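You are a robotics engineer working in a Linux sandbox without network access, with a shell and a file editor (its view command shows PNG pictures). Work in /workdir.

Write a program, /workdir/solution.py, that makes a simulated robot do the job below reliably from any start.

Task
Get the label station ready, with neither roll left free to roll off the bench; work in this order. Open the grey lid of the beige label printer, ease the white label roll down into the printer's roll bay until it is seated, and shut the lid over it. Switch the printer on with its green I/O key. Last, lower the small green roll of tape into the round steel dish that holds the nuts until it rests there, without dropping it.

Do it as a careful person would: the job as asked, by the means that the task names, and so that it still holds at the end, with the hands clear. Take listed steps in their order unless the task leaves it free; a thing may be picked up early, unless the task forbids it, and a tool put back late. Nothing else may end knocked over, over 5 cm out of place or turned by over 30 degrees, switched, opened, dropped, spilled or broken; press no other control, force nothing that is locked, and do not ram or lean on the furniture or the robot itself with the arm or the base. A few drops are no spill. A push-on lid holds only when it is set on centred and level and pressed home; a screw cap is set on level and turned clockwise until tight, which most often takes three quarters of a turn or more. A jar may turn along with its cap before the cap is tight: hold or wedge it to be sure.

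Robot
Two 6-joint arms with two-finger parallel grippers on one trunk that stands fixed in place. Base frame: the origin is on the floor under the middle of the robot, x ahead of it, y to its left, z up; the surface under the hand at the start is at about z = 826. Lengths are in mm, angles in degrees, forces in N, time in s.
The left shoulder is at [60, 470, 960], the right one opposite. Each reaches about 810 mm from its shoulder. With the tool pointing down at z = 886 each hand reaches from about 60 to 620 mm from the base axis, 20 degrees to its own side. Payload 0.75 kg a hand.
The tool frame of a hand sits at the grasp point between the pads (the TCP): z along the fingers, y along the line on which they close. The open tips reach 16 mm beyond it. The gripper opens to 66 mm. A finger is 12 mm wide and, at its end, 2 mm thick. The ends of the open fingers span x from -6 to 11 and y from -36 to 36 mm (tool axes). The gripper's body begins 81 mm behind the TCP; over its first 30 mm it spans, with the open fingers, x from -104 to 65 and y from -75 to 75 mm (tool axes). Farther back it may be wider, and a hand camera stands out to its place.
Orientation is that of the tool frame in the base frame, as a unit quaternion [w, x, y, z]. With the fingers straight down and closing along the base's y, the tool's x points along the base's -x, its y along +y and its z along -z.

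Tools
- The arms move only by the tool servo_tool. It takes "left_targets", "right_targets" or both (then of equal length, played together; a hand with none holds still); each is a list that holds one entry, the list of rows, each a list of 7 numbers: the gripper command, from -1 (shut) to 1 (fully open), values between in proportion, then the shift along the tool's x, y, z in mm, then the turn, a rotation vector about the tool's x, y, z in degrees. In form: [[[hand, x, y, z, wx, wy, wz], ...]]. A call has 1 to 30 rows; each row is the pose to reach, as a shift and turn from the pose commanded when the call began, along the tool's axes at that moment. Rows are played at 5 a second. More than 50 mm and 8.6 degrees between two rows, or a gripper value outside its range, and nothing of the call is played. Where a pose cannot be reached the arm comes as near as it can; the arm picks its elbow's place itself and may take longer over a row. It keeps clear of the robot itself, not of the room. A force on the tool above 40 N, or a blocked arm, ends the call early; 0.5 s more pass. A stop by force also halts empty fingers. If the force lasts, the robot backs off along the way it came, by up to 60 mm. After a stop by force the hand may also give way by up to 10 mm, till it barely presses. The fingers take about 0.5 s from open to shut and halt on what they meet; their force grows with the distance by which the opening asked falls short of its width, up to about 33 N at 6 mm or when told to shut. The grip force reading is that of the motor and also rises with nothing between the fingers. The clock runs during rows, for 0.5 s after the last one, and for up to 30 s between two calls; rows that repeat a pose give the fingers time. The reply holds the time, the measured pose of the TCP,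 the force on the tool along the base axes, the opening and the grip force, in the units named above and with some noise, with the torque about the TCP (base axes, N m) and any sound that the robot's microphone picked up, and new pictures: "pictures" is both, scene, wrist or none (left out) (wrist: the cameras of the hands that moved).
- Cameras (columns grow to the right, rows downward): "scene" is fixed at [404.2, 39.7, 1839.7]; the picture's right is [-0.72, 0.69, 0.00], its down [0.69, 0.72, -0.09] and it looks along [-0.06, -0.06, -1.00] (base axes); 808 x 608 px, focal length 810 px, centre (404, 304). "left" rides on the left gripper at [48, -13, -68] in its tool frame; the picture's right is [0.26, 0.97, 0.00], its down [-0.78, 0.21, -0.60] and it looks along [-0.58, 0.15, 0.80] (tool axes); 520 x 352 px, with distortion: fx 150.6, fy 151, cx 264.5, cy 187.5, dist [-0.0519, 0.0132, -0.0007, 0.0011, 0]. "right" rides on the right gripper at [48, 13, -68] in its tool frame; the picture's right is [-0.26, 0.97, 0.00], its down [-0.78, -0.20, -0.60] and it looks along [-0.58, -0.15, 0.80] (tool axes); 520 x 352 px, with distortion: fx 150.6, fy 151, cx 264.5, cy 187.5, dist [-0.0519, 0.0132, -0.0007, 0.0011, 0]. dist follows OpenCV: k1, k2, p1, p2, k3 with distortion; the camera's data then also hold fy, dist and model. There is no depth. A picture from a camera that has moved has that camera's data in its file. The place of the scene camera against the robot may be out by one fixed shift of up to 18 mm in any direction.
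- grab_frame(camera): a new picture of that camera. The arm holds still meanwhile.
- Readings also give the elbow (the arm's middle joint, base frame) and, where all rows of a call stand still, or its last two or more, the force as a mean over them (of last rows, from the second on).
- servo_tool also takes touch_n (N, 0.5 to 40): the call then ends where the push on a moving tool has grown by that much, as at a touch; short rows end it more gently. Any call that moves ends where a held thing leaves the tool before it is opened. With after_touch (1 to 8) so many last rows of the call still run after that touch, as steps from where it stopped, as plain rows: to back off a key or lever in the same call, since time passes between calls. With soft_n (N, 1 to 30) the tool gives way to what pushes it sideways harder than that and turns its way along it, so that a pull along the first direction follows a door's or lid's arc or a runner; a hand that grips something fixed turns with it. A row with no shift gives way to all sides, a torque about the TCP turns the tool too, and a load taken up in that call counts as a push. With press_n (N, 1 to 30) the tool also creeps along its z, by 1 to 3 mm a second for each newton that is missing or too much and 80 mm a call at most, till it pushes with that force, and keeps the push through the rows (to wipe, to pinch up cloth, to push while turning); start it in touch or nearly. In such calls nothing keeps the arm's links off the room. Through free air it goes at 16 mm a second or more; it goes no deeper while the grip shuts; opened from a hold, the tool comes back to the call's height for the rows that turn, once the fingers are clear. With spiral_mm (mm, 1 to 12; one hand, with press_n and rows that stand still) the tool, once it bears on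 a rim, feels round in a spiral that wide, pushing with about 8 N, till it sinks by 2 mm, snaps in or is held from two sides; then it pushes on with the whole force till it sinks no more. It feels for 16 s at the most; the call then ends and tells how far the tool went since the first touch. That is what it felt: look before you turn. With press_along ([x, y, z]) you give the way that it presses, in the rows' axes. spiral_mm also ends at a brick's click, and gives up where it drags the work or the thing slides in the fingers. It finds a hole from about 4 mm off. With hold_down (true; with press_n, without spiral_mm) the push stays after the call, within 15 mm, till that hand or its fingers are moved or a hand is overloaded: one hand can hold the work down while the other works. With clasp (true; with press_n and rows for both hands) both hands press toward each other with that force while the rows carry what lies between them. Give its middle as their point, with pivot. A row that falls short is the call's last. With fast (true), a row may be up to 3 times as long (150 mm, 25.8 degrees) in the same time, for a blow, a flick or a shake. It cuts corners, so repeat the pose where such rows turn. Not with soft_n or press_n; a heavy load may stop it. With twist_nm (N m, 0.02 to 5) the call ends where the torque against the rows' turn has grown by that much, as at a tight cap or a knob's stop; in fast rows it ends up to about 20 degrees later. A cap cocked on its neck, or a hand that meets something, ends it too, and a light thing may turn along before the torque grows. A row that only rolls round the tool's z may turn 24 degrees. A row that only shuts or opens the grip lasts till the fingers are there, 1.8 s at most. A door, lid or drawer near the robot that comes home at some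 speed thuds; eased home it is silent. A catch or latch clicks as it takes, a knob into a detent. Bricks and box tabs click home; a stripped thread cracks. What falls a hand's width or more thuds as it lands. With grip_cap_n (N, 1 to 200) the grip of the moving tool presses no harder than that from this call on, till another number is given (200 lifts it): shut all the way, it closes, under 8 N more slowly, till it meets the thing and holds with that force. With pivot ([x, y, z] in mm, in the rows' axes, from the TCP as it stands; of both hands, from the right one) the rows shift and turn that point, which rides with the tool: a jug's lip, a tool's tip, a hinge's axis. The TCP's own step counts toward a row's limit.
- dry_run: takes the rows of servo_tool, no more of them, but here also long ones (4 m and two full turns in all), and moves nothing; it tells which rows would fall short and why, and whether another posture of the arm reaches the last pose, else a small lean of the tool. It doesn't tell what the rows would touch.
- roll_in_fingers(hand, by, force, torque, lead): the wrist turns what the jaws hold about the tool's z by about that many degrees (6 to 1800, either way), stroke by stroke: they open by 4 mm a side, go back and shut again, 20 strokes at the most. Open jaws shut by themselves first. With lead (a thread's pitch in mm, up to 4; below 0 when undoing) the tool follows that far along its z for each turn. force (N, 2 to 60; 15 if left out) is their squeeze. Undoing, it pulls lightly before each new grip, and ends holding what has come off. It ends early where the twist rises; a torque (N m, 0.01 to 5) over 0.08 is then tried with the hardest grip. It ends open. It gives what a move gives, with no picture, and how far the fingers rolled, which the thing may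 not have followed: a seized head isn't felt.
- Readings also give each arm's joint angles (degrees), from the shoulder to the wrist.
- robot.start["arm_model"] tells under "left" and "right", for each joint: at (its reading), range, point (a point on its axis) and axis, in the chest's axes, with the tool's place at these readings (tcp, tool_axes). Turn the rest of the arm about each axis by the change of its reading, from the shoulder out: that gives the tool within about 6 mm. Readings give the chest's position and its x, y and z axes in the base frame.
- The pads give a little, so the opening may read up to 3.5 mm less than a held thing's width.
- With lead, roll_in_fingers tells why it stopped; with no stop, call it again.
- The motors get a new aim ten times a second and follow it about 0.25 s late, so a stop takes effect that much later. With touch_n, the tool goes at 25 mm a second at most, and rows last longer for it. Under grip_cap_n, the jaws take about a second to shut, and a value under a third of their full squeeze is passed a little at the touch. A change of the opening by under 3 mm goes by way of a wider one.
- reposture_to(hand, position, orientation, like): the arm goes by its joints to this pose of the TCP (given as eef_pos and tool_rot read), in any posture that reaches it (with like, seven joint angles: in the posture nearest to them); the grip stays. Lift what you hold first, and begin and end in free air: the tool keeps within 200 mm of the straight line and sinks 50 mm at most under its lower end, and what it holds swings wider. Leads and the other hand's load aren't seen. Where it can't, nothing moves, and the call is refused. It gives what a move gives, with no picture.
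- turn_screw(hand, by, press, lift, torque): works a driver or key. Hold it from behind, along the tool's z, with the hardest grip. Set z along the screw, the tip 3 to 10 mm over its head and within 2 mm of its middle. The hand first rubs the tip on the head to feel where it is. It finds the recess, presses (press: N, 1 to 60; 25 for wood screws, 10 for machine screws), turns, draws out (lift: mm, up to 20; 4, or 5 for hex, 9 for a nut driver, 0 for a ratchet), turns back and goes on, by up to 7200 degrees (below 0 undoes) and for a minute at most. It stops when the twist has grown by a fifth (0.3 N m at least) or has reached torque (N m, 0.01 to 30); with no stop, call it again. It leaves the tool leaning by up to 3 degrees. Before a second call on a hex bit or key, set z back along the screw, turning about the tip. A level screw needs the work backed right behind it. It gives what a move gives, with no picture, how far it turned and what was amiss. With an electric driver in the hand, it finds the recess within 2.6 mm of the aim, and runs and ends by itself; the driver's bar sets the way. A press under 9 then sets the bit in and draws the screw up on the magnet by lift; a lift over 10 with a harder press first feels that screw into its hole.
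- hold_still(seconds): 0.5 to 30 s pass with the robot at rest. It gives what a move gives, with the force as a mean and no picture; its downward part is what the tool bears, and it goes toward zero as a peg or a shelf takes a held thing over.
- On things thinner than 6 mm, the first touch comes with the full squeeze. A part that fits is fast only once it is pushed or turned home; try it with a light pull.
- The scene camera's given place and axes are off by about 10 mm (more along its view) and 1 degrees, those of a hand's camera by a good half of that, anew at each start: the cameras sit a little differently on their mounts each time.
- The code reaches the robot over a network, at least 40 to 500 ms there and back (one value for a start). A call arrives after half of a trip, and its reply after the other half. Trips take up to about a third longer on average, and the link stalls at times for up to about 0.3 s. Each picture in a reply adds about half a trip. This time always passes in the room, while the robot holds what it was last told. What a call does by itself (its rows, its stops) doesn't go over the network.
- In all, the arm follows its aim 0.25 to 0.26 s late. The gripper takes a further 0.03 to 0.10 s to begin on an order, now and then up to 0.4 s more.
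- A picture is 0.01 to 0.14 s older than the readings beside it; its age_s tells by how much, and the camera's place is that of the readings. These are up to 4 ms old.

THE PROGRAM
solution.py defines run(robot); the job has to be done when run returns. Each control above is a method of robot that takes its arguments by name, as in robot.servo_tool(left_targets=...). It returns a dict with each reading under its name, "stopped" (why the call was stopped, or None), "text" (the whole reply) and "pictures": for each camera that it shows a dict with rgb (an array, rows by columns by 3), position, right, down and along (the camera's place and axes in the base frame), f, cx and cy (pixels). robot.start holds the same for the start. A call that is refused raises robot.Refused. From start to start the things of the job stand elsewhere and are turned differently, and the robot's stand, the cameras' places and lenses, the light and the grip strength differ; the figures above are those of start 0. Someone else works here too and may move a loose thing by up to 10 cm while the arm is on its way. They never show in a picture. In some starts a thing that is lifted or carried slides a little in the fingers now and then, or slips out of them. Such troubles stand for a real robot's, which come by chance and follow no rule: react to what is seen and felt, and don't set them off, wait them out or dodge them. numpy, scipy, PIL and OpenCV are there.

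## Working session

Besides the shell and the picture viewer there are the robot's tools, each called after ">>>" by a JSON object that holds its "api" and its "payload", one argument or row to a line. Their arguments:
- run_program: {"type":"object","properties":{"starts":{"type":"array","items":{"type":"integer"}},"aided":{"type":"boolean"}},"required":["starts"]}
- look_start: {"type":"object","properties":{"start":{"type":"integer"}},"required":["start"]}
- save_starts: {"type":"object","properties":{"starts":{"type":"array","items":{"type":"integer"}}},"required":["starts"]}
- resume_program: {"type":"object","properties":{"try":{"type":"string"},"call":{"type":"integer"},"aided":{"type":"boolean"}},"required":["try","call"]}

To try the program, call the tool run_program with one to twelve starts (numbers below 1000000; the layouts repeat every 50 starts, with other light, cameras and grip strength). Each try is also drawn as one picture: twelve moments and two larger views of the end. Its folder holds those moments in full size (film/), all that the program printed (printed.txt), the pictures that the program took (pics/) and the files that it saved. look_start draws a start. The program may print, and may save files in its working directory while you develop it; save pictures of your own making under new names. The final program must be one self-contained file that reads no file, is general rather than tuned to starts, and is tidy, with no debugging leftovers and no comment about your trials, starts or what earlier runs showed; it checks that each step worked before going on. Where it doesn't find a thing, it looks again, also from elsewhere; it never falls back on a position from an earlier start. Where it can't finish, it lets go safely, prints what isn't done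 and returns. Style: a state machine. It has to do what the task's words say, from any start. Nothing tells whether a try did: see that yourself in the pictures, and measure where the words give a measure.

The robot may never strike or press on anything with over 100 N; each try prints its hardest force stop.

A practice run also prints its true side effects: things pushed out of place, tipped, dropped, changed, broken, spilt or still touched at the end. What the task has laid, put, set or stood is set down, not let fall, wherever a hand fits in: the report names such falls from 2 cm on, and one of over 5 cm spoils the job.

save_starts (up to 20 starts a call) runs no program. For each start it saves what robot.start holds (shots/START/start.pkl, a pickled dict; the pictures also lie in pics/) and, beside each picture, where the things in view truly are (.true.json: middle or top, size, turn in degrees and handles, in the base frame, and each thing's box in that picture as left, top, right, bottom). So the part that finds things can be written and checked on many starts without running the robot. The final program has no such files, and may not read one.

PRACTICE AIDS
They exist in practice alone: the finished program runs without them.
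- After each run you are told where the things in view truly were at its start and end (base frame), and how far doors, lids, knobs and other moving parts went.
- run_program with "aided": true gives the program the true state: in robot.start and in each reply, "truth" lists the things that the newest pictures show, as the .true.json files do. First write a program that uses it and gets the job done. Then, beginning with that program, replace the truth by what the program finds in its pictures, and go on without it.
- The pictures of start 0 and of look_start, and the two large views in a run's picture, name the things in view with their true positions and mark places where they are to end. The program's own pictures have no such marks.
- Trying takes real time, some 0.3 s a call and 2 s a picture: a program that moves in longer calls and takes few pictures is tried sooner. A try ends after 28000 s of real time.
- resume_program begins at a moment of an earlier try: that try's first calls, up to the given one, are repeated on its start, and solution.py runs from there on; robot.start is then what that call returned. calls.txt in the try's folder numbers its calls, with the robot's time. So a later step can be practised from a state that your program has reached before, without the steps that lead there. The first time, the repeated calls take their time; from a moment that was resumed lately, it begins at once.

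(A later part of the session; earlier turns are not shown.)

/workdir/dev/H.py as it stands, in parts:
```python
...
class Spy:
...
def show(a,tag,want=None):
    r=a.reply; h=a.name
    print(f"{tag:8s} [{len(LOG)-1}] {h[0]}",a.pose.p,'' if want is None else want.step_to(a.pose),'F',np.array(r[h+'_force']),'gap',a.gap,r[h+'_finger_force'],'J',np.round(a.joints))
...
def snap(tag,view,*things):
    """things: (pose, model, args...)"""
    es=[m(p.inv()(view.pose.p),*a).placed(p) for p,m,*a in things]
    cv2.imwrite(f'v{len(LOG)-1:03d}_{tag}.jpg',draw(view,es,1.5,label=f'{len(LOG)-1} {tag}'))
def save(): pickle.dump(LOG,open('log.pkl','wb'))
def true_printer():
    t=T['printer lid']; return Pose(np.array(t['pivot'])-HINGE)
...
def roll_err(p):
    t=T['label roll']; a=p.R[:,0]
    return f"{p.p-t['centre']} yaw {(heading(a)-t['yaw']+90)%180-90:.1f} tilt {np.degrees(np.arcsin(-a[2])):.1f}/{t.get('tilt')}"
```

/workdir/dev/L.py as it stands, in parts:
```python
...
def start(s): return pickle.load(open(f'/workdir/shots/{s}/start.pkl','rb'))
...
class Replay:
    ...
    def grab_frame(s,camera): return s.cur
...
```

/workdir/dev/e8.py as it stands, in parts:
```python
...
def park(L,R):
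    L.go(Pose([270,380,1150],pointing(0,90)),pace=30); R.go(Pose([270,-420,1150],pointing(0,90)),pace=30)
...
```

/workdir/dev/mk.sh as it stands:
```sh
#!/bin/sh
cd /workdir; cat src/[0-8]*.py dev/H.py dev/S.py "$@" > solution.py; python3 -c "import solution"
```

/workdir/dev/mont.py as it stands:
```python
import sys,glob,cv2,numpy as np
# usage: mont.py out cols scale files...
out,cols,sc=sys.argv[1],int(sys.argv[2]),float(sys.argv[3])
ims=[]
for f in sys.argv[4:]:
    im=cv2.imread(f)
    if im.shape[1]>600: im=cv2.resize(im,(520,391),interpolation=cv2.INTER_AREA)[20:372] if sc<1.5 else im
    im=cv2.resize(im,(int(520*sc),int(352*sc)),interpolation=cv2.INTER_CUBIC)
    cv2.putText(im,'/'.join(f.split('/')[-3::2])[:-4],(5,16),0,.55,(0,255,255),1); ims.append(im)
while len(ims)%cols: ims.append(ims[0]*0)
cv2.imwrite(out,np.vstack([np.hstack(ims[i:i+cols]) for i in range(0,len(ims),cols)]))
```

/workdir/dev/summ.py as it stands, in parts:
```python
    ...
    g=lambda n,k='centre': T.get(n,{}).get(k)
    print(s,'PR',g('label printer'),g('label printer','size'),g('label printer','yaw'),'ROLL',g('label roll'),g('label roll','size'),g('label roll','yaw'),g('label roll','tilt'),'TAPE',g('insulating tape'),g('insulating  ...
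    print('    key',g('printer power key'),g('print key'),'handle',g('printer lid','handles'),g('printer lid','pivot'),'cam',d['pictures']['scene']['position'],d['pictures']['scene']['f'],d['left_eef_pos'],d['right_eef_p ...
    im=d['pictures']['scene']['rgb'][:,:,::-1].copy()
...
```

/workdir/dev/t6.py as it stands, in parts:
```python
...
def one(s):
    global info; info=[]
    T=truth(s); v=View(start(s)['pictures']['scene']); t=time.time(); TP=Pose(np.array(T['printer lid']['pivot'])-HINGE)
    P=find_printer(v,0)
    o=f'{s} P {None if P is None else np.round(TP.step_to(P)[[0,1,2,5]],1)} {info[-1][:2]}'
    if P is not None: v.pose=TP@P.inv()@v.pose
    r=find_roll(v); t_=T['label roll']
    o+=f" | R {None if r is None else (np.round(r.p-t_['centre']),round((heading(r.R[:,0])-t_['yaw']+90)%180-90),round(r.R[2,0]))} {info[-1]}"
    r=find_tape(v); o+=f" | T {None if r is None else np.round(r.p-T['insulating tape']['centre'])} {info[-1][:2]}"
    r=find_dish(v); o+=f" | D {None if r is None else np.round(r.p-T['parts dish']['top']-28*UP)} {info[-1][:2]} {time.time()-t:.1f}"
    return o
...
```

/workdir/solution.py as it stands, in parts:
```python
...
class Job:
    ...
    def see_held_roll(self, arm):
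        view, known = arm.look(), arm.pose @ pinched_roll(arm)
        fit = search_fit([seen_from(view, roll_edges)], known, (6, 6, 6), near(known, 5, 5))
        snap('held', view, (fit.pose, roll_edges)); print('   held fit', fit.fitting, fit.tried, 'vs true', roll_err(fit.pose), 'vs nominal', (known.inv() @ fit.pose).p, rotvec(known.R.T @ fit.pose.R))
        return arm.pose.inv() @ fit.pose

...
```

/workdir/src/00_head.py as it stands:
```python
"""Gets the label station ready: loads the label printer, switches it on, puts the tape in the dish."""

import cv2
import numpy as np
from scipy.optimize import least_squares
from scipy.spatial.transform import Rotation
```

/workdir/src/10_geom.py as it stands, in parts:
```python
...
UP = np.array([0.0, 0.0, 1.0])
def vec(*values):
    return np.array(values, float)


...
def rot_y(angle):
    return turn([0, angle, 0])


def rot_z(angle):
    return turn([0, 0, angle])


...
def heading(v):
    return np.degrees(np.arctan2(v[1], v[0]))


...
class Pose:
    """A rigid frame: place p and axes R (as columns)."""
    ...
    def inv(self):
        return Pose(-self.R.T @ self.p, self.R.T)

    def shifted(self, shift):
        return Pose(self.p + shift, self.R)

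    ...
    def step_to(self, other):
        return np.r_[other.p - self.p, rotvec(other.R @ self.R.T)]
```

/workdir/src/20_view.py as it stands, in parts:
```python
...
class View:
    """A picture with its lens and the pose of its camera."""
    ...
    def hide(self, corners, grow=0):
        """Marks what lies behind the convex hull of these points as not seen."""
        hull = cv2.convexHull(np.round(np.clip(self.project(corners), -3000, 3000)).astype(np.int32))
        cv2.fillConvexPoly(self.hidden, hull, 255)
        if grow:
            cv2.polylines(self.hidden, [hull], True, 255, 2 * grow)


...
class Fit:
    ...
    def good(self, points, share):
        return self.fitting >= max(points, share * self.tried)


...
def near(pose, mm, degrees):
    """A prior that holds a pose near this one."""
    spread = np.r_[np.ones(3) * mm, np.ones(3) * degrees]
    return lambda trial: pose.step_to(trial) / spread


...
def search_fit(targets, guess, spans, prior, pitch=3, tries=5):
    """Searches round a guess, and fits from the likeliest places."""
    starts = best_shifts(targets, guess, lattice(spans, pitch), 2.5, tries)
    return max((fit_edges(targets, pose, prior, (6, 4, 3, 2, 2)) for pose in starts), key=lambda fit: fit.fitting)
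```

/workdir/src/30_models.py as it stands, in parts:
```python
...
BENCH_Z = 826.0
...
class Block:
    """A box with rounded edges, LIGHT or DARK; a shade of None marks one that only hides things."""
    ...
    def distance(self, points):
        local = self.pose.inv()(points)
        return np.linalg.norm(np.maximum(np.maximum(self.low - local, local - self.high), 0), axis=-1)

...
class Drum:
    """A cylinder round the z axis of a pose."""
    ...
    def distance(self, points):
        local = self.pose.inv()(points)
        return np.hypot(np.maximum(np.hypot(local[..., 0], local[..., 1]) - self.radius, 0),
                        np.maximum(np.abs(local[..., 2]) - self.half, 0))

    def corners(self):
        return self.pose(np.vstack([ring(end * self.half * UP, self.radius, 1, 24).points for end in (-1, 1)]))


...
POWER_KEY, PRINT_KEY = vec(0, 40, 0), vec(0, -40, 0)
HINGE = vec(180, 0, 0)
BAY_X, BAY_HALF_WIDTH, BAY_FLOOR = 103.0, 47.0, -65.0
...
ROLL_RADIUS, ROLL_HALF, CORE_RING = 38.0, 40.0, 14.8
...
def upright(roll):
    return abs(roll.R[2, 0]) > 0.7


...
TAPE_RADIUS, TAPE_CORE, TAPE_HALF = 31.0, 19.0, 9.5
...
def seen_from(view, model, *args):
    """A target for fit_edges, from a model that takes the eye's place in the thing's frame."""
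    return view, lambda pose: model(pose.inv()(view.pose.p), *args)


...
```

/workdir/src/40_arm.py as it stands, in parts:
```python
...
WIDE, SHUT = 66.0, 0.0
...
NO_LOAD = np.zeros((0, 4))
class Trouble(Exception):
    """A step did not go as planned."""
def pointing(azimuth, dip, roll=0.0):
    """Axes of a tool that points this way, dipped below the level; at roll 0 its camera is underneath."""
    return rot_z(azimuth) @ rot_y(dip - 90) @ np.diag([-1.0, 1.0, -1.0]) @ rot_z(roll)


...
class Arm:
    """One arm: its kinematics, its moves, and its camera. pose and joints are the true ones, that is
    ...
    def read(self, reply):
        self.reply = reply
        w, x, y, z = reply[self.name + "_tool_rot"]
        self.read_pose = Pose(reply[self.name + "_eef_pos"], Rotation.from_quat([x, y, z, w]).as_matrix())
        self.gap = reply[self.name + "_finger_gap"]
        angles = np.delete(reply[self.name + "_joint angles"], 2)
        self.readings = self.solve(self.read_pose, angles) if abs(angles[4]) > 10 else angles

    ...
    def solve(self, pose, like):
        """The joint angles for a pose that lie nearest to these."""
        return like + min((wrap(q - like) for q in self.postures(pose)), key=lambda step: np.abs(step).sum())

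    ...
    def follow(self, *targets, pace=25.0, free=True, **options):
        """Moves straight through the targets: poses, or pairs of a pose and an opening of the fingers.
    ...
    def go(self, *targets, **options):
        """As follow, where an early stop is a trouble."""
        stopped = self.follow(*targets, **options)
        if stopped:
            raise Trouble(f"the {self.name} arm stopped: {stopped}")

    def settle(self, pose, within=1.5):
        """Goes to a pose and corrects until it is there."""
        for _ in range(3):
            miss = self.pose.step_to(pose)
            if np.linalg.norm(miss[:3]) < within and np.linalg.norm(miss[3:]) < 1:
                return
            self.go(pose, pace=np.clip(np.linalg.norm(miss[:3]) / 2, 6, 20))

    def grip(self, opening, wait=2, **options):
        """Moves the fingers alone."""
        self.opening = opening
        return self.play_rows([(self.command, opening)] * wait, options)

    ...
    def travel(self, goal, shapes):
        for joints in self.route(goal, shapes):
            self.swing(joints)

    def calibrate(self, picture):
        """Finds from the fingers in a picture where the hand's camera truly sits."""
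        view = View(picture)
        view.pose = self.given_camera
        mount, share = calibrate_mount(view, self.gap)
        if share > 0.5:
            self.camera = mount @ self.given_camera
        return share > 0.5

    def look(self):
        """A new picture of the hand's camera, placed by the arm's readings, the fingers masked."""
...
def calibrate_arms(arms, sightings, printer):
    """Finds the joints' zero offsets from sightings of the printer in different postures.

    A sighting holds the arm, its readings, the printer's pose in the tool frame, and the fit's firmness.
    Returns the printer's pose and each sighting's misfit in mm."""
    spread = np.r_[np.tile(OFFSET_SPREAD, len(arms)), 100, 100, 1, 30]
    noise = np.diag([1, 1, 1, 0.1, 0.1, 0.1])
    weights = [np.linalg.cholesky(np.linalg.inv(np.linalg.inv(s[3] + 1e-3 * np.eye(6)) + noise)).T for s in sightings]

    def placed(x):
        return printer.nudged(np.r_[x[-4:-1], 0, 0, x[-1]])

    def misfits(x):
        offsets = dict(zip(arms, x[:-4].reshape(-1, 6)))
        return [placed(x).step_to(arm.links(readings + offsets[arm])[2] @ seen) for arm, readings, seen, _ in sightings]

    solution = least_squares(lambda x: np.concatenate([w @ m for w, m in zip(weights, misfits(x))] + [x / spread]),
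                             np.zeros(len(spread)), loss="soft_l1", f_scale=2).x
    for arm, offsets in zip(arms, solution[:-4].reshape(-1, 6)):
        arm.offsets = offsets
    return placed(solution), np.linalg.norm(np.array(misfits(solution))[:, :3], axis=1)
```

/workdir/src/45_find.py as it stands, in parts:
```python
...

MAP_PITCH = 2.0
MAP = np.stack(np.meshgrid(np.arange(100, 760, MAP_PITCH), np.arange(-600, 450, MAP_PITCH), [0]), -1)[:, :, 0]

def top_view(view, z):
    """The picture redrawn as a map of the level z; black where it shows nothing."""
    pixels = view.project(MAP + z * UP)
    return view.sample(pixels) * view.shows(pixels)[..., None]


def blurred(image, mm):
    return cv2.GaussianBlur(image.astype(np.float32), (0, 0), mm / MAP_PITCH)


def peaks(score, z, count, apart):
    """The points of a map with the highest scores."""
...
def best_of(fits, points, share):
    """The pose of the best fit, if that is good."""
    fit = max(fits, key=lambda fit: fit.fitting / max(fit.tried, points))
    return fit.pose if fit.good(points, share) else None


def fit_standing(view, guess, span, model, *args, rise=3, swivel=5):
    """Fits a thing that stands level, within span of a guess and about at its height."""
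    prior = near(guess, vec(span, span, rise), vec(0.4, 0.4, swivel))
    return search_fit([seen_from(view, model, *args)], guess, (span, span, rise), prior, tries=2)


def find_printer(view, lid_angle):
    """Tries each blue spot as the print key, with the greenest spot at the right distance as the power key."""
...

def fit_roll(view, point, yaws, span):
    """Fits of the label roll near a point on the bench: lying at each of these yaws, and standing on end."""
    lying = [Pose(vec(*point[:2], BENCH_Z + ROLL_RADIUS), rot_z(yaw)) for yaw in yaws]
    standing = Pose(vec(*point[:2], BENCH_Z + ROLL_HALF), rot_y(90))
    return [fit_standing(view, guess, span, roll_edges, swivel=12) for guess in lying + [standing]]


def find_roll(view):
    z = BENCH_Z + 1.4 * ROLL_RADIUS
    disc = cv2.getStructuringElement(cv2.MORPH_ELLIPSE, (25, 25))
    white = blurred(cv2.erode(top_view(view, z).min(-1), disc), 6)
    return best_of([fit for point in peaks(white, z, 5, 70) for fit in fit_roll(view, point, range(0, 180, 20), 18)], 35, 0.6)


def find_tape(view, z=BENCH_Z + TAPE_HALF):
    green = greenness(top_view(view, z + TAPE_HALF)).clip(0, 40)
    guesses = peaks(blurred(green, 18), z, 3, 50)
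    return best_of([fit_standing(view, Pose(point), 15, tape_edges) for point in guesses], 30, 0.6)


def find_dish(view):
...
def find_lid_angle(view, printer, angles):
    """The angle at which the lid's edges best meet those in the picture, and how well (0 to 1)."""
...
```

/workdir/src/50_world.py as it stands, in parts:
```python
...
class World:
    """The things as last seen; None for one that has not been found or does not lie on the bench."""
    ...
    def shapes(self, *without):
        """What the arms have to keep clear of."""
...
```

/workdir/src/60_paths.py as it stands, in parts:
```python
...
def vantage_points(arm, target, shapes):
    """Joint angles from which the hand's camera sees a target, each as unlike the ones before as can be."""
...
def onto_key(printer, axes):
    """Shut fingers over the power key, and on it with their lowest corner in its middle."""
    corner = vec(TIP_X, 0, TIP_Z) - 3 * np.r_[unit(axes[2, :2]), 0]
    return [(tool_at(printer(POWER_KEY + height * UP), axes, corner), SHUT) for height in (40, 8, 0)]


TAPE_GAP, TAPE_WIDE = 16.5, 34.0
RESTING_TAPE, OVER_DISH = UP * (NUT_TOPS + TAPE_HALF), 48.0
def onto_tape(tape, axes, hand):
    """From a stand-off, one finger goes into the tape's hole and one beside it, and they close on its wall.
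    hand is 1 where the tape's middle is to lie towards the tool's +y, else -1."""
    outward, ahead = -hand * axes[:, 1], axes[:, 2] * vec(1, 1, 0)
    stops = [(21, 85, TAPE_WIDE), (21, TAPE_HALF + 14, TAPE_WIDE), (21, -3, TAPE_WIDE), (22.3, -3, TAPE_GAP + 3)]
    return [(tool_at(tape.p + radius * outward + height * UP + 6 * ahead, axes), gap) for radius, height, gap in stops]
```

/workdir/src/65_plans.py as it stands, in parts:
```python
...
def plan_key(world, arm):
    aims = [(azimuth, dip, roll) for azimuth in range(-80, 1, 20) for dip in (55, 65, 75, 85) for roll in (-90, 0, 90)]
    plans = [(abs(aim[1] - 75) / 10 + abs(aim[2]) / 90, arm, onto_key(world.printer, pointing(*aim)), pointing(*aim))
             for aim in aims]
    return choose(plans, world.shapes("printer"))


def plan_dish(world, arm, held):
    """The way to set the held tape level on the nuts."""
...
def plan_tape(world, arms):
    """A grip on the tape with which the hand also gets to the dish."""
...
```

```bash
cd /workdir; cat > src/70_eyes.py <<'EOF'


# ---------------------------------------------------------------- looking about

LOOKOUTS = (vec(300, 60, 1120), vec(280, 260, 1100))


class Eyes:
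    """Takes pictures, and finds the things in them."""

    def __init__(self, robot, arms, world):
        self.robot, self.arms, self.world = robot, arms, world
        self.scene_correction = Pose()
        for arm in arms:
            arm.calibrate(robot.start["pictures"][arm.name])

    def scene(self):
        view = View(self.robot.grab_frame(camera="scene")["pictures"]["scene"])
        view.pose = self.scene_correction @ view.pose
        return view

    def views(self, first):
        """A view of the scene camera, a new one, and then the hands' views from over the bench."""
        yield first
        yield self.scene()
        for arm in self.arms:
            for place in LOOKOUTS:
                lookout = Pose(place * vec(1, -arm.side, 1), pointing(25 * arm.side, 70))
                arm.travel(arm.solve(lookout, arm.home), self.world.shapes())
                view = arm.look()
                arm.park(self.world.shapes())
                yield view

    def find(self, name, finder, first):
        for view in self.views(first):
            pose = finder(view)
            if pose:
                return pose
        raise Trouble(f"the {name} is not to be seen")

    def calibrate(self):
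        """Each hand looks at the printer from several sides; that tells where it and the hands truly are."""
        world, sightings, guess = self.world, [], self.world.printer
        for arm in self.arms:
            found = 0
            for _, joints in zip(range(8), vantage_points(arm, world.printer([10, 0, 0]), world.shapes())):
                arm.travel(joints, world.shapes())
                span, pitch = (21, 3) if found > 1 else (45, 4)
                fit = search_fit([seen_from(arm.look(), printer_edges, world.lid_angle)], world.printer, (span,) * 3,
                                 near(world.printer, span, 4), pitch)
                if fit.good(60, 0.6):
                    sightings.append((arm, arm.readings, arm.pose.inv() @ fit.pose, fit.firmness))
                    world.printer = calibrate_arms(self.arms, sightings, guess)
                    found += 1
                if found == 4:
                    break
            arm.park(world.shapes())
            if found < 3:
                raise Trouble(f"the {arm.name} hand's camera does not make out the printer")
        view = self.scene()
        seen = find_printer(view, world.lid_angle)
        if seen:
            self.scene_correction = world.printer @ seen.inv() @ self.scene_correction

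    def printer(self, view):
        """The printer's pose as a hand's view has it."""
        known = self.world.printer
        fit = search_fit([seen_from(view, printer_edges, self.world.lid_angle)], known, (9, 9, 9), near(known, 2, 0.4), tries=2)
        return fit.pose if fit.good(30, 0.5) else known

    def lid_angle(self, view, printer, expected, span):
        return find_lid_angle(view, printer, np.arange(max(expected - span, 0), min(expected + span, LID_STOP) + 1))[0]
EOF
cat > src/80_job.py <<'EOF'


# ---------------------------------------------------------------- the job

LID_OPEN, LID_ENOUGH, LID_PRESSED = 94.0, 78.0, -3.0


class Job:
    """The state machine. Each state is a method that returns the next state."""

    def __init__(self, robot):
        self.robot, self.world = robot, World()
        self.left, self.right = self.arms = [Arm(robot, name) for name in ("left", "right")]
        self.eyes = Eyes(robot, self.arms, self.world)
        self.calibrated = self.loaded = self.switched_on = False
        self.carrier = self.held = None

    def run(self):
        state, visits = self.review, Counter()
        while state:
            visits[state] += 1
            if visits[state] > (30 if state in (self.review, self.recover) else 6):
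                return
            try:
                state = state()
            except Trouble as trouble:
                print(f"{state.__name__}: {trouble}")
                state = None

    def review(self):
        world, eyes = self.world, self.eyes
        for arm in self.arms:
            arm.park(world.shapes())
        view = eyes.scene()
        if not self.calibrated:
            world.printer = eyes.find("printer", lambda v: find_printer(v, world.lid_angle), view)
        else:
            world.lid_angle = find_lid_angle(view, world.printer, np.arange(0, LID_STOP, 2))[0]
        world.dish, world.tape = find_dish(view), find_tape(view)
        if not self.loaded:
            world.roll = find_roll(view, world.printer)
        if not self.calibrated:
            eyes.calibrate()
            self.calibrated = True
            return self.review
        return self.next_step(view)

    def switch_on(self):
        world, arm = self.world, self.left
        joints, axes = plan_key(world, arm)
        arm.grip(SHUT, wait=1)
        arm.travel(joints, world.shapes())
        printer = self.eyes.printer(arm.look())
        over, close, on = onto_key(printer, axes)
        arm.go(close, pace=8)
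        arm.settle(close[0], 1.0)
        arm.look()
        for depth in (2, 4, 6, 8):
            arm.follow(on[0].shifted(-depth * UP), pace=4, free=False)
            show(arm, f'key {depth}', on[0]); arm.look(); print(T['printer power key'])
        arm.go(close, pace=8, free=False); arm.look()
        arm.go(over, pace=15); arm.look()

    def fetch_tape(self):
        world = self.world
        joints, (arm, axes, hand) = plan_tape(world, self.arms)
        arm.grip(TAPE_WIDE, wait=1)
        arm.travel(joints, world.shapes())
        tape = world.tape
        for span, stage in ((24, 1), (6, 2)):
            view = arm.look()
            fit = fit_standing(view, tape, span, tape_edges)
            snap('tape', view, (fit.pose, tape_edges)); print('tape fit', fit.fitting, fit.tried, fit.pose.p - T['insulating tape']['centre'])
            tape = Pose(fit.pose.p)
            path = onto_tape(tape, axes, hand)
            arm.go(path[1], pace=15)
            arm.settle(path[1][0])
        arm.go(*path[2:], pace=5, free=False); show(arm, 'in', path[-1][0]); arm.look()
        arm.grip(SHUT); show(arm, 'gripped'); print(T['insulating tape'])
        held = arm.pose.inv() @ tape
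        arm.go(arm.pose.shifted(25 * UP), pace=8, free=False); show(arm, 'lifted')
        view, known = arm.look(), arm.pose @ held
        fit = search_fit([seen_from(view, tape_edges)], known, (6, 6, 6), near(known, 4, 4))
        snap('tape', view, (fit.pose, tape_edges)); print('held fit', fit.fitting, fit.tried, fit.pose.p - T['insulating tape']['centre'], known.step_to(fit.pose), T['insulating tape']['tilt'])
        held = arm.pose.inv() @ fit.pose
        world.tape, arm.load = None, np.array([[*held.p, 33]])
        joints, yaw = plan_dish(world, arm, held)
        arm.travel(joints, world.shapes()); show(arm, 'over')
        view = arm.look()
        view.hide(Drum(arm.pose @ held, TAPE_RADIUS, TAPE_HALF).corners(), 3)
        fit = fit_standing(view, world.dish, 15, dish_edges)
        snap('dish', view, (fit.pose, dish_edges)); print('dish fit', fit.fitting, fit.tried, fit.pose.p - T['steel parts dish']['centre'])
        pose = Pose(fit.pose(RESTING_TAPE), rot_z(yaw)) @ held.inv()
        arm.go(pose.shifted(10 * UP), pace=10); arm.settle(pose.shifted(10 * UP))
        for depth in (0, 2, 4):
            arm.follow(pose.shifted(-depth * UP), pace=4, free=False); show(arm, f'down {depth}', pose); arm.look(); print(T['insulating tape'])
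        arm.opening = TAPE_GAP
        away = -hand * pose.R[:, 1]
        arm.follow((pose.shifted(-2 * UP - 1.3 * away), 26), pace=4, free=False); arm.grip(26); show(arm, 'open'); arm.look(); print(T['insulating tape'])
        arm.load = NO_LOAD
        arm.go(pose.shifted(20 * UP - 1.3 * away), pace=6, free=False); arm.go(pose.shifted(70 * UP)); arm.look(); print(T['insulating tape'])
EOF
python3 - <<'EOF'
p='/workdir/src/00_head.py'; s=open(p).read()
s=s.replace("import cv2\n","from collections import Counter\n\nimport cv2\n"); open(p,'w').write(s)
p='/workdir/src/40_arm.py'; s=open(p).read()
s=s.replace('''    def calibrate(self, picture):''','''    def park(self, shapes):
        if np.abs(self.joints - self.home).max() > 8:
            self.travel(self.home, shapes)

    def calibrate(self, picture):''')
s=s.replace('''    Returns the printer's pose and each sighting's misfit in mm."""''','''    Returns the printer's pose."""''')
s=s.replace("    return placed(solution), np.linalg.norm(np.array(misfits(solution))[:, :3], axis=1)","    return placed(solution)")
open(p,'w').write(s)
p='/workdir/src/30_models.py'; s=open(p).read()
s=s.replace("HINGE = vec(180, 0, 0)","HINGE, LID_STOP = vec(180, 0, 0), 105.0")
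open(p,'w').write(s)
p='/workdir/src/45_find.py'; s=open(p).read()
old=s[s.index("def find_roll(view):"):s.index("def find_tape")]
new='''def find_roll(view, printer):
    z = BENCH_Z + 1.4 * ROLL_RADIUS
    disc = cv2.getStructuringElement(cv2.MORPH_ELLIPSE, (25, 25))
    white = blurred(cv2.erode(top_view(view, z).min(-1), disc), 6) * (WORK_AREA.distance(printer.inv()(MAP + z * UP)) == 0)
    fits = [fit for point in peaks(white, z, 4, 70) for fit in fit_roll(view, point, range(0, 180, 20), 18)]
    return on_bench(best_of(fits, 35, 0.62))


'''
s=s.replace(old,new)
s=s.replace('''def fit_roll(view''','''def on_bench(roll):
    """A fitted pose of the label roll, set squarely on the bench."""
    if roll is None:
        return None
    if upright(roll):
        return Pose(vec(*roll.p[:2], BENCH_Z + ROLL_HALF), rot_y(90))
    return Pose(vec(*roll.p[:2], BENCH_Z + ROLL_RADIUS), rot_z(heading(roll.R[:, 0])))


def fit_roll(view''')
s=s.replace("MAP_PITCH = 2.0\n","WORK_AREA = Block((-125, 350), (-520, 130), (-200, 200))\nMAP_PITCH = 2.0\n")
s=s.replace("for point in guesses], 30, 0.6)","for point in guesses], 30, 0.5)")
open(p,'w').write(s)
EOF
cat > dev/S.py <<'EOF'
def lid(): return T['printer lid']['now']
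def rel_roll():
    t=T['label roll']; return f"roll {true_printer().inv()(t['centre'])} yaw {t['yaw']} tilt {t['tilt']}"
EOF
cat > dev/e12.py <<'EOF'
def run(robot):
  robot=Spy(robot)
  try:
    job=Job(robot); w=job.world
    job.next_step=lambda v: None
    job.run()
    print('printer err',true_printer().step_to(w.printer),'lid',w.lid_angle,'roll',roll_err(w.roll),'tape',w.tape.p-T['insulating tape']['centre'],'dish',w.dish.p-T['steel parts dish']['centre'])
    job.switch_on(); job.left.park(w.shapes()); job.eyes.scene()
    job.fetch_tape(); job.right.park(w.shapes()); job.eyes.scene()
  finally: save()
EOF
dev/mk.sh dev/e12.py
```

```text
(no output)
```

>>> {"api": "run_program", "payload": {
  "starts": [0],
  "aided": true
}}

```text
start 0: the program crashed; ended at 0 s after 0 calls; force stops 0; side effects: none; picture: runs/015_start0/film.png
truly, at the start (base frame, mm): printer lid middle [507.0, 45.0, 928.0], turned to -0.0 degrees (shut 0.0, open 105.0); label roll middle [345.0, -96.0, 864.0], turned -116.0 degrees; printer power key middle [405.0, 85.0, 901.0], slid to -0.0 (shut 0.0, open 2.0); insulating tape middle [364.0, -301.0, 835.0], turned 36.0 degrees; parts dish top [540.0, -160.0, 840.0], turned -90.0 degrees; print key middle [405.0, 5.0, 901.0], slid to -0.0 (shut 0.0, open 2.0); label printer middle [467.0, 45.0, 864.0], turned -90.0 degrees; nut middle [510.0, -172.0, 844.0], turned 25.0 degrees; nut middle [538.0, -163.0, 844.0], turned 2.0 degrees; nut middle [532.0, -130.0, 844.0], turned -21.0 degrees; nut middle [544.0, -191.0, 844.0], turned -90.0 degrees; steel parts dish middle [540.0, -160.0, 847.0], turned -90.0 degrees; nut middle [566.0, -176.0, 844.0], turned -67.0 degrees; nut middle [570.0, -149.0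, 844.0], turned -44.0 degrees
truly, at the end (base frame, mm): printer lid middle [507.0, 45.0, 928.0], turned to -0.0 degrees (shut 0.0, open 105.0); label roll middle [345.0, -96.0, 864.0], turned -116.0 degrees; printer power key middle [405.0, 85.0, 901.0], slid to -0.0 (shut 0.0, open 2.0); insulating tape middle [364.0, -301.0, 835.0], turned 36.0 degrees; parts dish top [540.0, -160.0, 840.0], turned -90.0 degrees; print key middle [405.0, 5.0, 901.0], slid to -0.0 (shut 0.0, open 2.0); label printer middle [467.0, 45.0, 864.0], turned -90.0 degrees; nut middle [510.0, -172.0, 844.0], turned 25.0 degrees; nut middle [538.0, -163.0, 844.0], turned 2.0 degrees; nut middle [532.0, -130.0, 844.0], turned -21.0 degrees; nut middle [544.0, -191.0, 844.0], turned -90.0 degrees; steel parts dish middle [540.0, -160.0, 847.0], turned -90.0 degrees; nut middle [566.0, -176.0, 844.0], turned -67.0 degrees; nut middle [570.0, -149.0, 844.0], turned -44.0 degrees
truly, parts that move: printer lid turns from 0 (shut) to 105 (open) degrees: -0 at the start, -0 to -0 on the way, -0 at the end; printer power key slides from 0 (shut) to 2 (open) mm: -0 at the start, -0 to -0 on the way, -0 at the end; print key slides from 0 (shut) to 2 (open) mm: -0 at the start, -0 to -0 on the way, -0 at the end
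Traceback (most recent call last):
  File "solution.py", line 1405, in run
    job.run()
    ~~~~~~~^^
  File "solution.py", line 1276, in run
    if visits[state] > (30 if state in (self.review, self.recover) else 6):
                                                     ^^^^^^^^^^^^
AttributeError: 'Job' object has no attribute 'recover'
```

```bash
cd /workdir; sed -i 's/    job.next_step=lambda v: None/    job.next_step=lambda v: None; job.recover=None/' dev/e12.py; dev/mk.sh dev/e12.py
```

```text
(no output)
```

>>> {"api": "run_program", "payload": {
  "starts": [0],
  "aided": true
}}

```text
start 0: the program ran to its end; ended at 105 s after 80 calls; force stops 0; side effects: none; picture: runs/016_start0/film.png
truly, at the start (base frame, mm): printer lid middle [507.0, 45.0, 928.0], turned to -0.0 degrees (shut 0.0, open 105.0); label roll middle [345.0, -96.0, 864.0], turned -116.0 degrees; printer power key middle [405.0, 85.0, 901.0], slid to -0.0 (shut 0.0, open 2.0); insulating tape middle [364.0, -301.0, 835.0], turned 36.0 degrees; parts dish top [540.0, -160.0, 840.0], turned -90.0 degrees; print key middle [405.0, 5.0, 901.0], slid to -0.0 (shut 0.0, open 2.0); label printer middle [467.0, 45.0, 864.0], turned -90.0 degrees; nut middle [510.0, -172.0, 844.0], turned 25.0 degrees; nut middle [538.0, -163.0, 844.0], turned 2.0 degrees; nut middle [532.0, -130.0, 844.0], turned -21.0 degrees; nut middle [544.0, -191.0, 844.0], turned -90.0 degrees; steel parts dish middle [540.0, -160.0, 847.0], turned -90.0 degrees; nut middle [566.0, -176.0, 844.0], turned -67.0 degrees; nut middle [570.0, -149.0, 844.0], turned -44.0 degrees
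truly, at the end (base frame, mm): printer lid middle [507.0, 45.0, 928.0], turned to -0.0 degrees (shut 0.0, open 105.0); label roll middle [345.0, -96.0, 864.0], turned -116.0 degrees; printer's roll bay top [508.0, 45.0, 838.0], turned -90.0 degrees; printer power key middle [405.0, 85.0, 901.0], slid to -0.0 (shut 0.0, open 2.0); insulating tape middle [541.0, -160.0, 857.0], turned 53.0 degrees; parts dish top [540.0, -160.0, 840.0], turned -90.0 degrees; scale power key middle [372.0, -610.0, 869.0], slid to -0.0 (shut 0.0, open 2.0); tare key middle [372.0, -650.0, 869.0], slid to -0.0 (shut 0.0, open 2.0); parts scale middle [475.0, -535.0, 863.0], turned -90.0 degrees
truly, parts that move: printer lid turns from 0 (shut) to 105 (open) degrees: -0 at the start, -0 to -0 on the way, -0 at the end; printer power key slides from 0 (shut) to 2 (open) mm: -0 at the start, -0 to 1.5 on the way, -0 at the end; print key slides from 0 (shut) to 2 (open) mm: -0 at the start, -0 to -0 on the way, -0 at the end; scale power key slides from 0 (shut) to 2 (open) mm: -0 at the start, -0 to -0 on the way, -0 at the end; tare key slides from 0 (shut) to 2 (open) mm: -0 at the start, -0 to -0 on the way, -0 at the end; scanner trigger slides from 0 (shut) to 4 (open) mm: -0 at the start, -0 to -0 on the way, -0 at the end; left bench drawer slides from 0 (shut) to 360 (open) mm: 0 at the start, 0 to 0 on the way, 0 at the end
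4. -6. 40. 13.]
{'name': 'printer power key', 'centre': [405.0, 85.0, 900.0], 'handles': [[405.0, 85.0, 902.0]], 'moves': 'slides', 'axis': [0.0, 0.0, -1.0], 'now': 1.5, 'shut_open': [0.0, 2.0]}
key 8    [38] l [407.   83.9 919.4] [ 0.8 -2.7  0.7 -1.  -0.5  0.2] F [-3.5  3.8 11.4] gap 0.0 25.3 J [50. 20. 94. -6. 40. 14.]
{'name': 'printer power key', 'centre': [405.0, 85.0, 900.0], 'handles': [[405.0, 85.0, 902.0]], 'moves': 'slides', 'axis': [0.0, 0.0, -1.0], 'now': 1.5, 'shut_open': [0.0, 2.0]}
tape fit 55 80 [-0.7 -1.   2.4]
tape fit 48 67 [-0.9 -0.9  2.2]
in       [53] r [ 348.1 -283.7  849.9] [-0.8  0.9 -0.   0.   0.  -0.4] F [3.3 1.  4.8] gap 18.9 0.0 J [ 32.   8. 124.   2.  43. -13.]
gripped  [55] r [ 348.6 -283.4  849.6]  F [3.7 0.6 6.9] gap 13.4 32.7 J [ 32.   8. 124.   2.  43. -13.]
{'name': 'insulating tape', 'centre': [365.0, -300.0, 836.0], 'size': [62.0, 62.0, 19.0], 'yaw': 38.0, 'tilt': 0, 'foot_top_z': [826.0, 845.0]}
lifted   [56] r [ 348.8 -282.   876.9]  F [ -1.9  -0.1 -10.5] gap 13.4 33.0 J [ 32.   5. 122.   1.  48. -13.]
held fit 36 46 [-1.  -1.   1.6] [ 0.6  0.4 -0.  -0.2 -1.3 -0.1] 1
over     [61] r [ 519.6 -147.9  922.6]  F [2.5 0.9 4.8] gap 13.4 32.8 J [ 34.  43.  50.   3.  83. -26.]
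dish fit 42 43 [ 0.1 -2.3 23.4]
down 0   [67] r [ 522.5 -149.2  872.3] [ 1.4 -0.5 -0.4 -0.1 -0.  -0.1] F [6.7 3.5 7.4] gap 13.4 32.6 J [ 34.  45.  55.   3.  76. -26.]
{'name': 'insulating tape', 'centre': [542.0, -160.0, 858.0], 'size': [62.0, 62.0, 19.0], 'yaw': 52.0, 'tilt': 1, 'foot_top_z': [848.0, 868.0]}
down 2   [69] r [ 522.4 -149.2  872.1] [ 1.3 -0.5 -0.6  0.1 -0.4  0.3] F [22.1 14.9 -0.8] gap 13.4 32.8 J [ 34.  45.  56.   3.  75. -27.]
{'name': 'insulating tape', 'centre': [542.0, -160.0, 858.0], 'size': [62.0, 62.0, 19.0], 'yaw': 53.0, 'tilt': 0, 'foot_top_z': [848.0, 867.0]}
down 4   [71] r [ 522.4 -149.   871.5] [ 1.3 -0.3 -1.2  0.3 -0.5 -0.1] F [-9.  -7.6  7.5] gap 13.4 33.1 J [ 34.  45.  57.   3.  74. -26.]
{'name': 'insulating tape', 'centre': [542.0, -160.0, 857.0], 'size': [62.0, 62.0, 19.0], 'yaw': 52.0, 'tilt': 0, 'foot_top_z': [848.0, 867.0]}
open     [74] r [ 521.1 -148.3  867.5]  F [-20.  -14.   -0.8] gap 25.8 0.1 J [ 34.  46.  56.   3.  75. -27.]
{'name': 'insulating tape', 'centre': [541.0, -160.0, 857.0], 'size': [62.0, 62.0, 19.0], 'yaw': 53.0, 'tilt': 0, 'foot_top_z': [848.0, 867.0]}
{'name': 'insulating tape', 'centre': [541.0, -160.0, 857.0], 'size': [62.0, 62.0, 19.0], 'yaw': 53.0, 'tilt': 0, 'foot_top_z': [848.0, 867.0]}
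```

```bash
cd /workdir; head -20 runs/016_start0/printed.txt | cut -c1-220; ls runs/016_start0/pics runs/016_start0/; cat runs/016_start0/calls.txt | sed -n 24,48p | cut -c1-150
```

```text
printer err [ 1.8 -0.4 -0.2 -0.1  0.2 -0.8] lid 0.0 roll [-0.6  0.5  0. ] yaw -0.8 tilt -0.0/0 tape [-3.8 -0.2  0.6] dish [-2.1 -1.7 23.1]
   [32] t64 heard: click
key 2    [32] l [404.9  85.1 919.6] [-1.4 -1.5  0.8 -0.4 -0.2 -0. ] F [ 0.4 -0.2 11.4] gap 0.0 25.4 J [50. 20. 94. -6. 41. 13.]
{'name': 'printer power key', 'centre': [405.0, 85.0, 900.0], 'handles': [[405.0, 85.0, 902.0]], 'moves': 'slides', 'axis': [0.0, 0.0, -1.0], 'now': 1.5, 'shut_open': [0.0, 2.0]}
key 4    [34] l [405.7  84.5 919.8] [-0.5 -2.1  1.  -0.5 -0.5 -0.2] F [ 3.1 -4.  10.6] gap 0.0 25.4 J [50. 20. 94. -6. 41. 13.]
{'name': 'printer power key', 'centre': [405.0, 85.0, 900.0], 'handles': [[405.0, 85.0, 902.0]], 'moves': 'slides', 'axis': [0.0, 0.0, -1.0], 'now': 1.5, 'shut_open': [0.0, 2.0]}
key 6    [36] l [406.3  84.3 919.5] [ 0.1 -2.3  0.8 -0.6 -0.6 -0.2] F [-6.9  5.   9.7] gap 0.0 25.6 J [50. 20. 94. -6. 40. 13.]
{'name': 'printer power key', 'centre': [405.0, 85.0, 900.0], 'handles': [[405.0, 85.0, 902.0]], 'moves': 'slides', 'axis': [0.0, 0.0, -1.0], 'now': 1.5, 'shut_open': [0.0, 2.0]}
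key 8    [38] l [407.   83.9 919.4] [ 0.8 -2.7  0.7 -1.  -0.5  0.2] F [-3.5  3.8 11.4] gap 0.0 25.3 J [50. 20. 94. -6. 40. 14.]
{'name': 'printer power key', 'centre': [405.0, 85.0, 900.0], 'handles': [[405.0, 85.0, 902.0]], 'moves': 'slides', 'axis': [0.0, 0.0, -1.0], 'now': 1.5, 'shut_open': [0.0, 2.0]}
tape fit 55 80 [-0.7 -1.   2.4]
tape fit 48 67 [-0.9 -0.9  2.2]
in       [53] r [ 348.1 -283.7  849.9] [-0.8  0.9 -0.   0.   0.  -0.4] F [3.3 1.  4.8] gap 18.9 0.0 J [ 32.   8. 124.   2.  43. -13.]
gripped  [55] r [ 348.6 -283.4  849.6]  F [3.7 0.6 6.9] gap 13.4 32.7 J [ 32.   8. 124.   2.  43. -13.]
{'name': 'insulating tape', 'centre': [365.0, -300.0, 836.0], 'size': [62.0, 62.0, 19.0], 'yaw': 38.0, 'tilt': 0, 'foot_top_z': [826.0, 845.0]}
lifted   [56] r [ 348.8 -282.   876.9]  F [ -1.9  -0.1 -10.5] gap 13.4 33.0 J [ 32.   5. 122.   1.  48. -13.]
held fit 36 46 [-1.  -1.   1.6] [ 0.6  0.4 -0.  -0.2 -1.3 -0.1] 1
over     [61] r [ 519.6 -147.9  922.6]  F [2.5 0.9 4.8] gap 13.4 32.8 J [ 34.  43.  50.   3.  83. -26.]
dish fit 42 43 [ 0.1 -2.3 23.4]
down 0   [67] r [ 522.5 -149.2  872.3] [ 1.4 -0.5 -0.4 -0.1 -0.  -0.1] F [6.7 3.5 7.4] gap 13.4 32.6 J [ 34.  45.  55.   3.  76. -26.]
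runs/016_start0/:
calls.txt
film
film.png
log.pkl
pics
printed.txt
solution.py
v048_tape.jpg
v051_tape.jpg
v057_tape.jpg
v062_dish.jpg

runs/016_start0/pics:
000_left.json
000_left.png
000_right.json
000_right.png
000_scene.json
000_scene.png
003_scene.json
003_scene.png
006_left.json
006_left.png
008_left.json
008_left.png
011_left.json
011_left.png
013_left.json
013_left.png
017_right.json
017_right.png
020_right.json
020_right.png
023_right.json
023_right.png
025_right.json
025_right.png
028_scene.json
028_scene.png
029_scene.json
029_scene.png
033_left.json
033_left.png
038_left.json
038_left.png
041_left.json
041_left.png
043_left.json
043_left.png
045_left.json
045_left.png
047_left.json
047_left.png
050_left.json
050_left.png
052_left.json
052_left.png
054_scene.json
054_scene.png
057_right.json
057_right.png
061_right.json
061_right.png
064_right.json
064_right.png
068_right.json
068_right.png
074_right.json
074_right.png
081_right.json
081_right.png
083_right.json
083_right.png
085_right.json
085_right.png
088_right.json
088_right.png
092_right.json
092_right.png
094_scene.json
094_scene.png
24 55.8 s servo_tool
25 57.8 s reposture_to
26 57.9 s grab_frame
27 59.8 s servo_tool
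28 60.8 s servo_tool
29 61.8 s servo_tool
30 62.7 s servo_tool
31 62.8 s grab_frame
32 64.2 s servo_tool
33 64.2 s grab_frame
34 65.4 s servo_tool
35 65.5 s grab_frame
36 66.7 s servo_tool
37 66.8 s grab_frame
38 68.2 s servo_tool
39 68.2 s grab_frame
40 69.2 s servo_tool
41 69.3 s grab_frame
42 70.5 s servo_tool
43 70.5 s grab_frame
44 72.6 s reposture_to
45 72.6 s grab_frame
46 74.2 s servo_tool
47 75.9 s reposture_to
48 76.0 s grab_frame
```

```bash
cd /workdir/runs/016_start0; python3 ../../dev/mont.py ../../dev/c.jpg 3 1.15 pics/033_left.png pics/038_left.png pics/041_left.png pics/050_left.png pics/052_left.png pics/054_scene.png v048_tape.jpg v051_tape.jpg v057_tape.jpg v062_dish.jpg pics/092_right.png pics/094_scene.png
```

```text
(no output)
```

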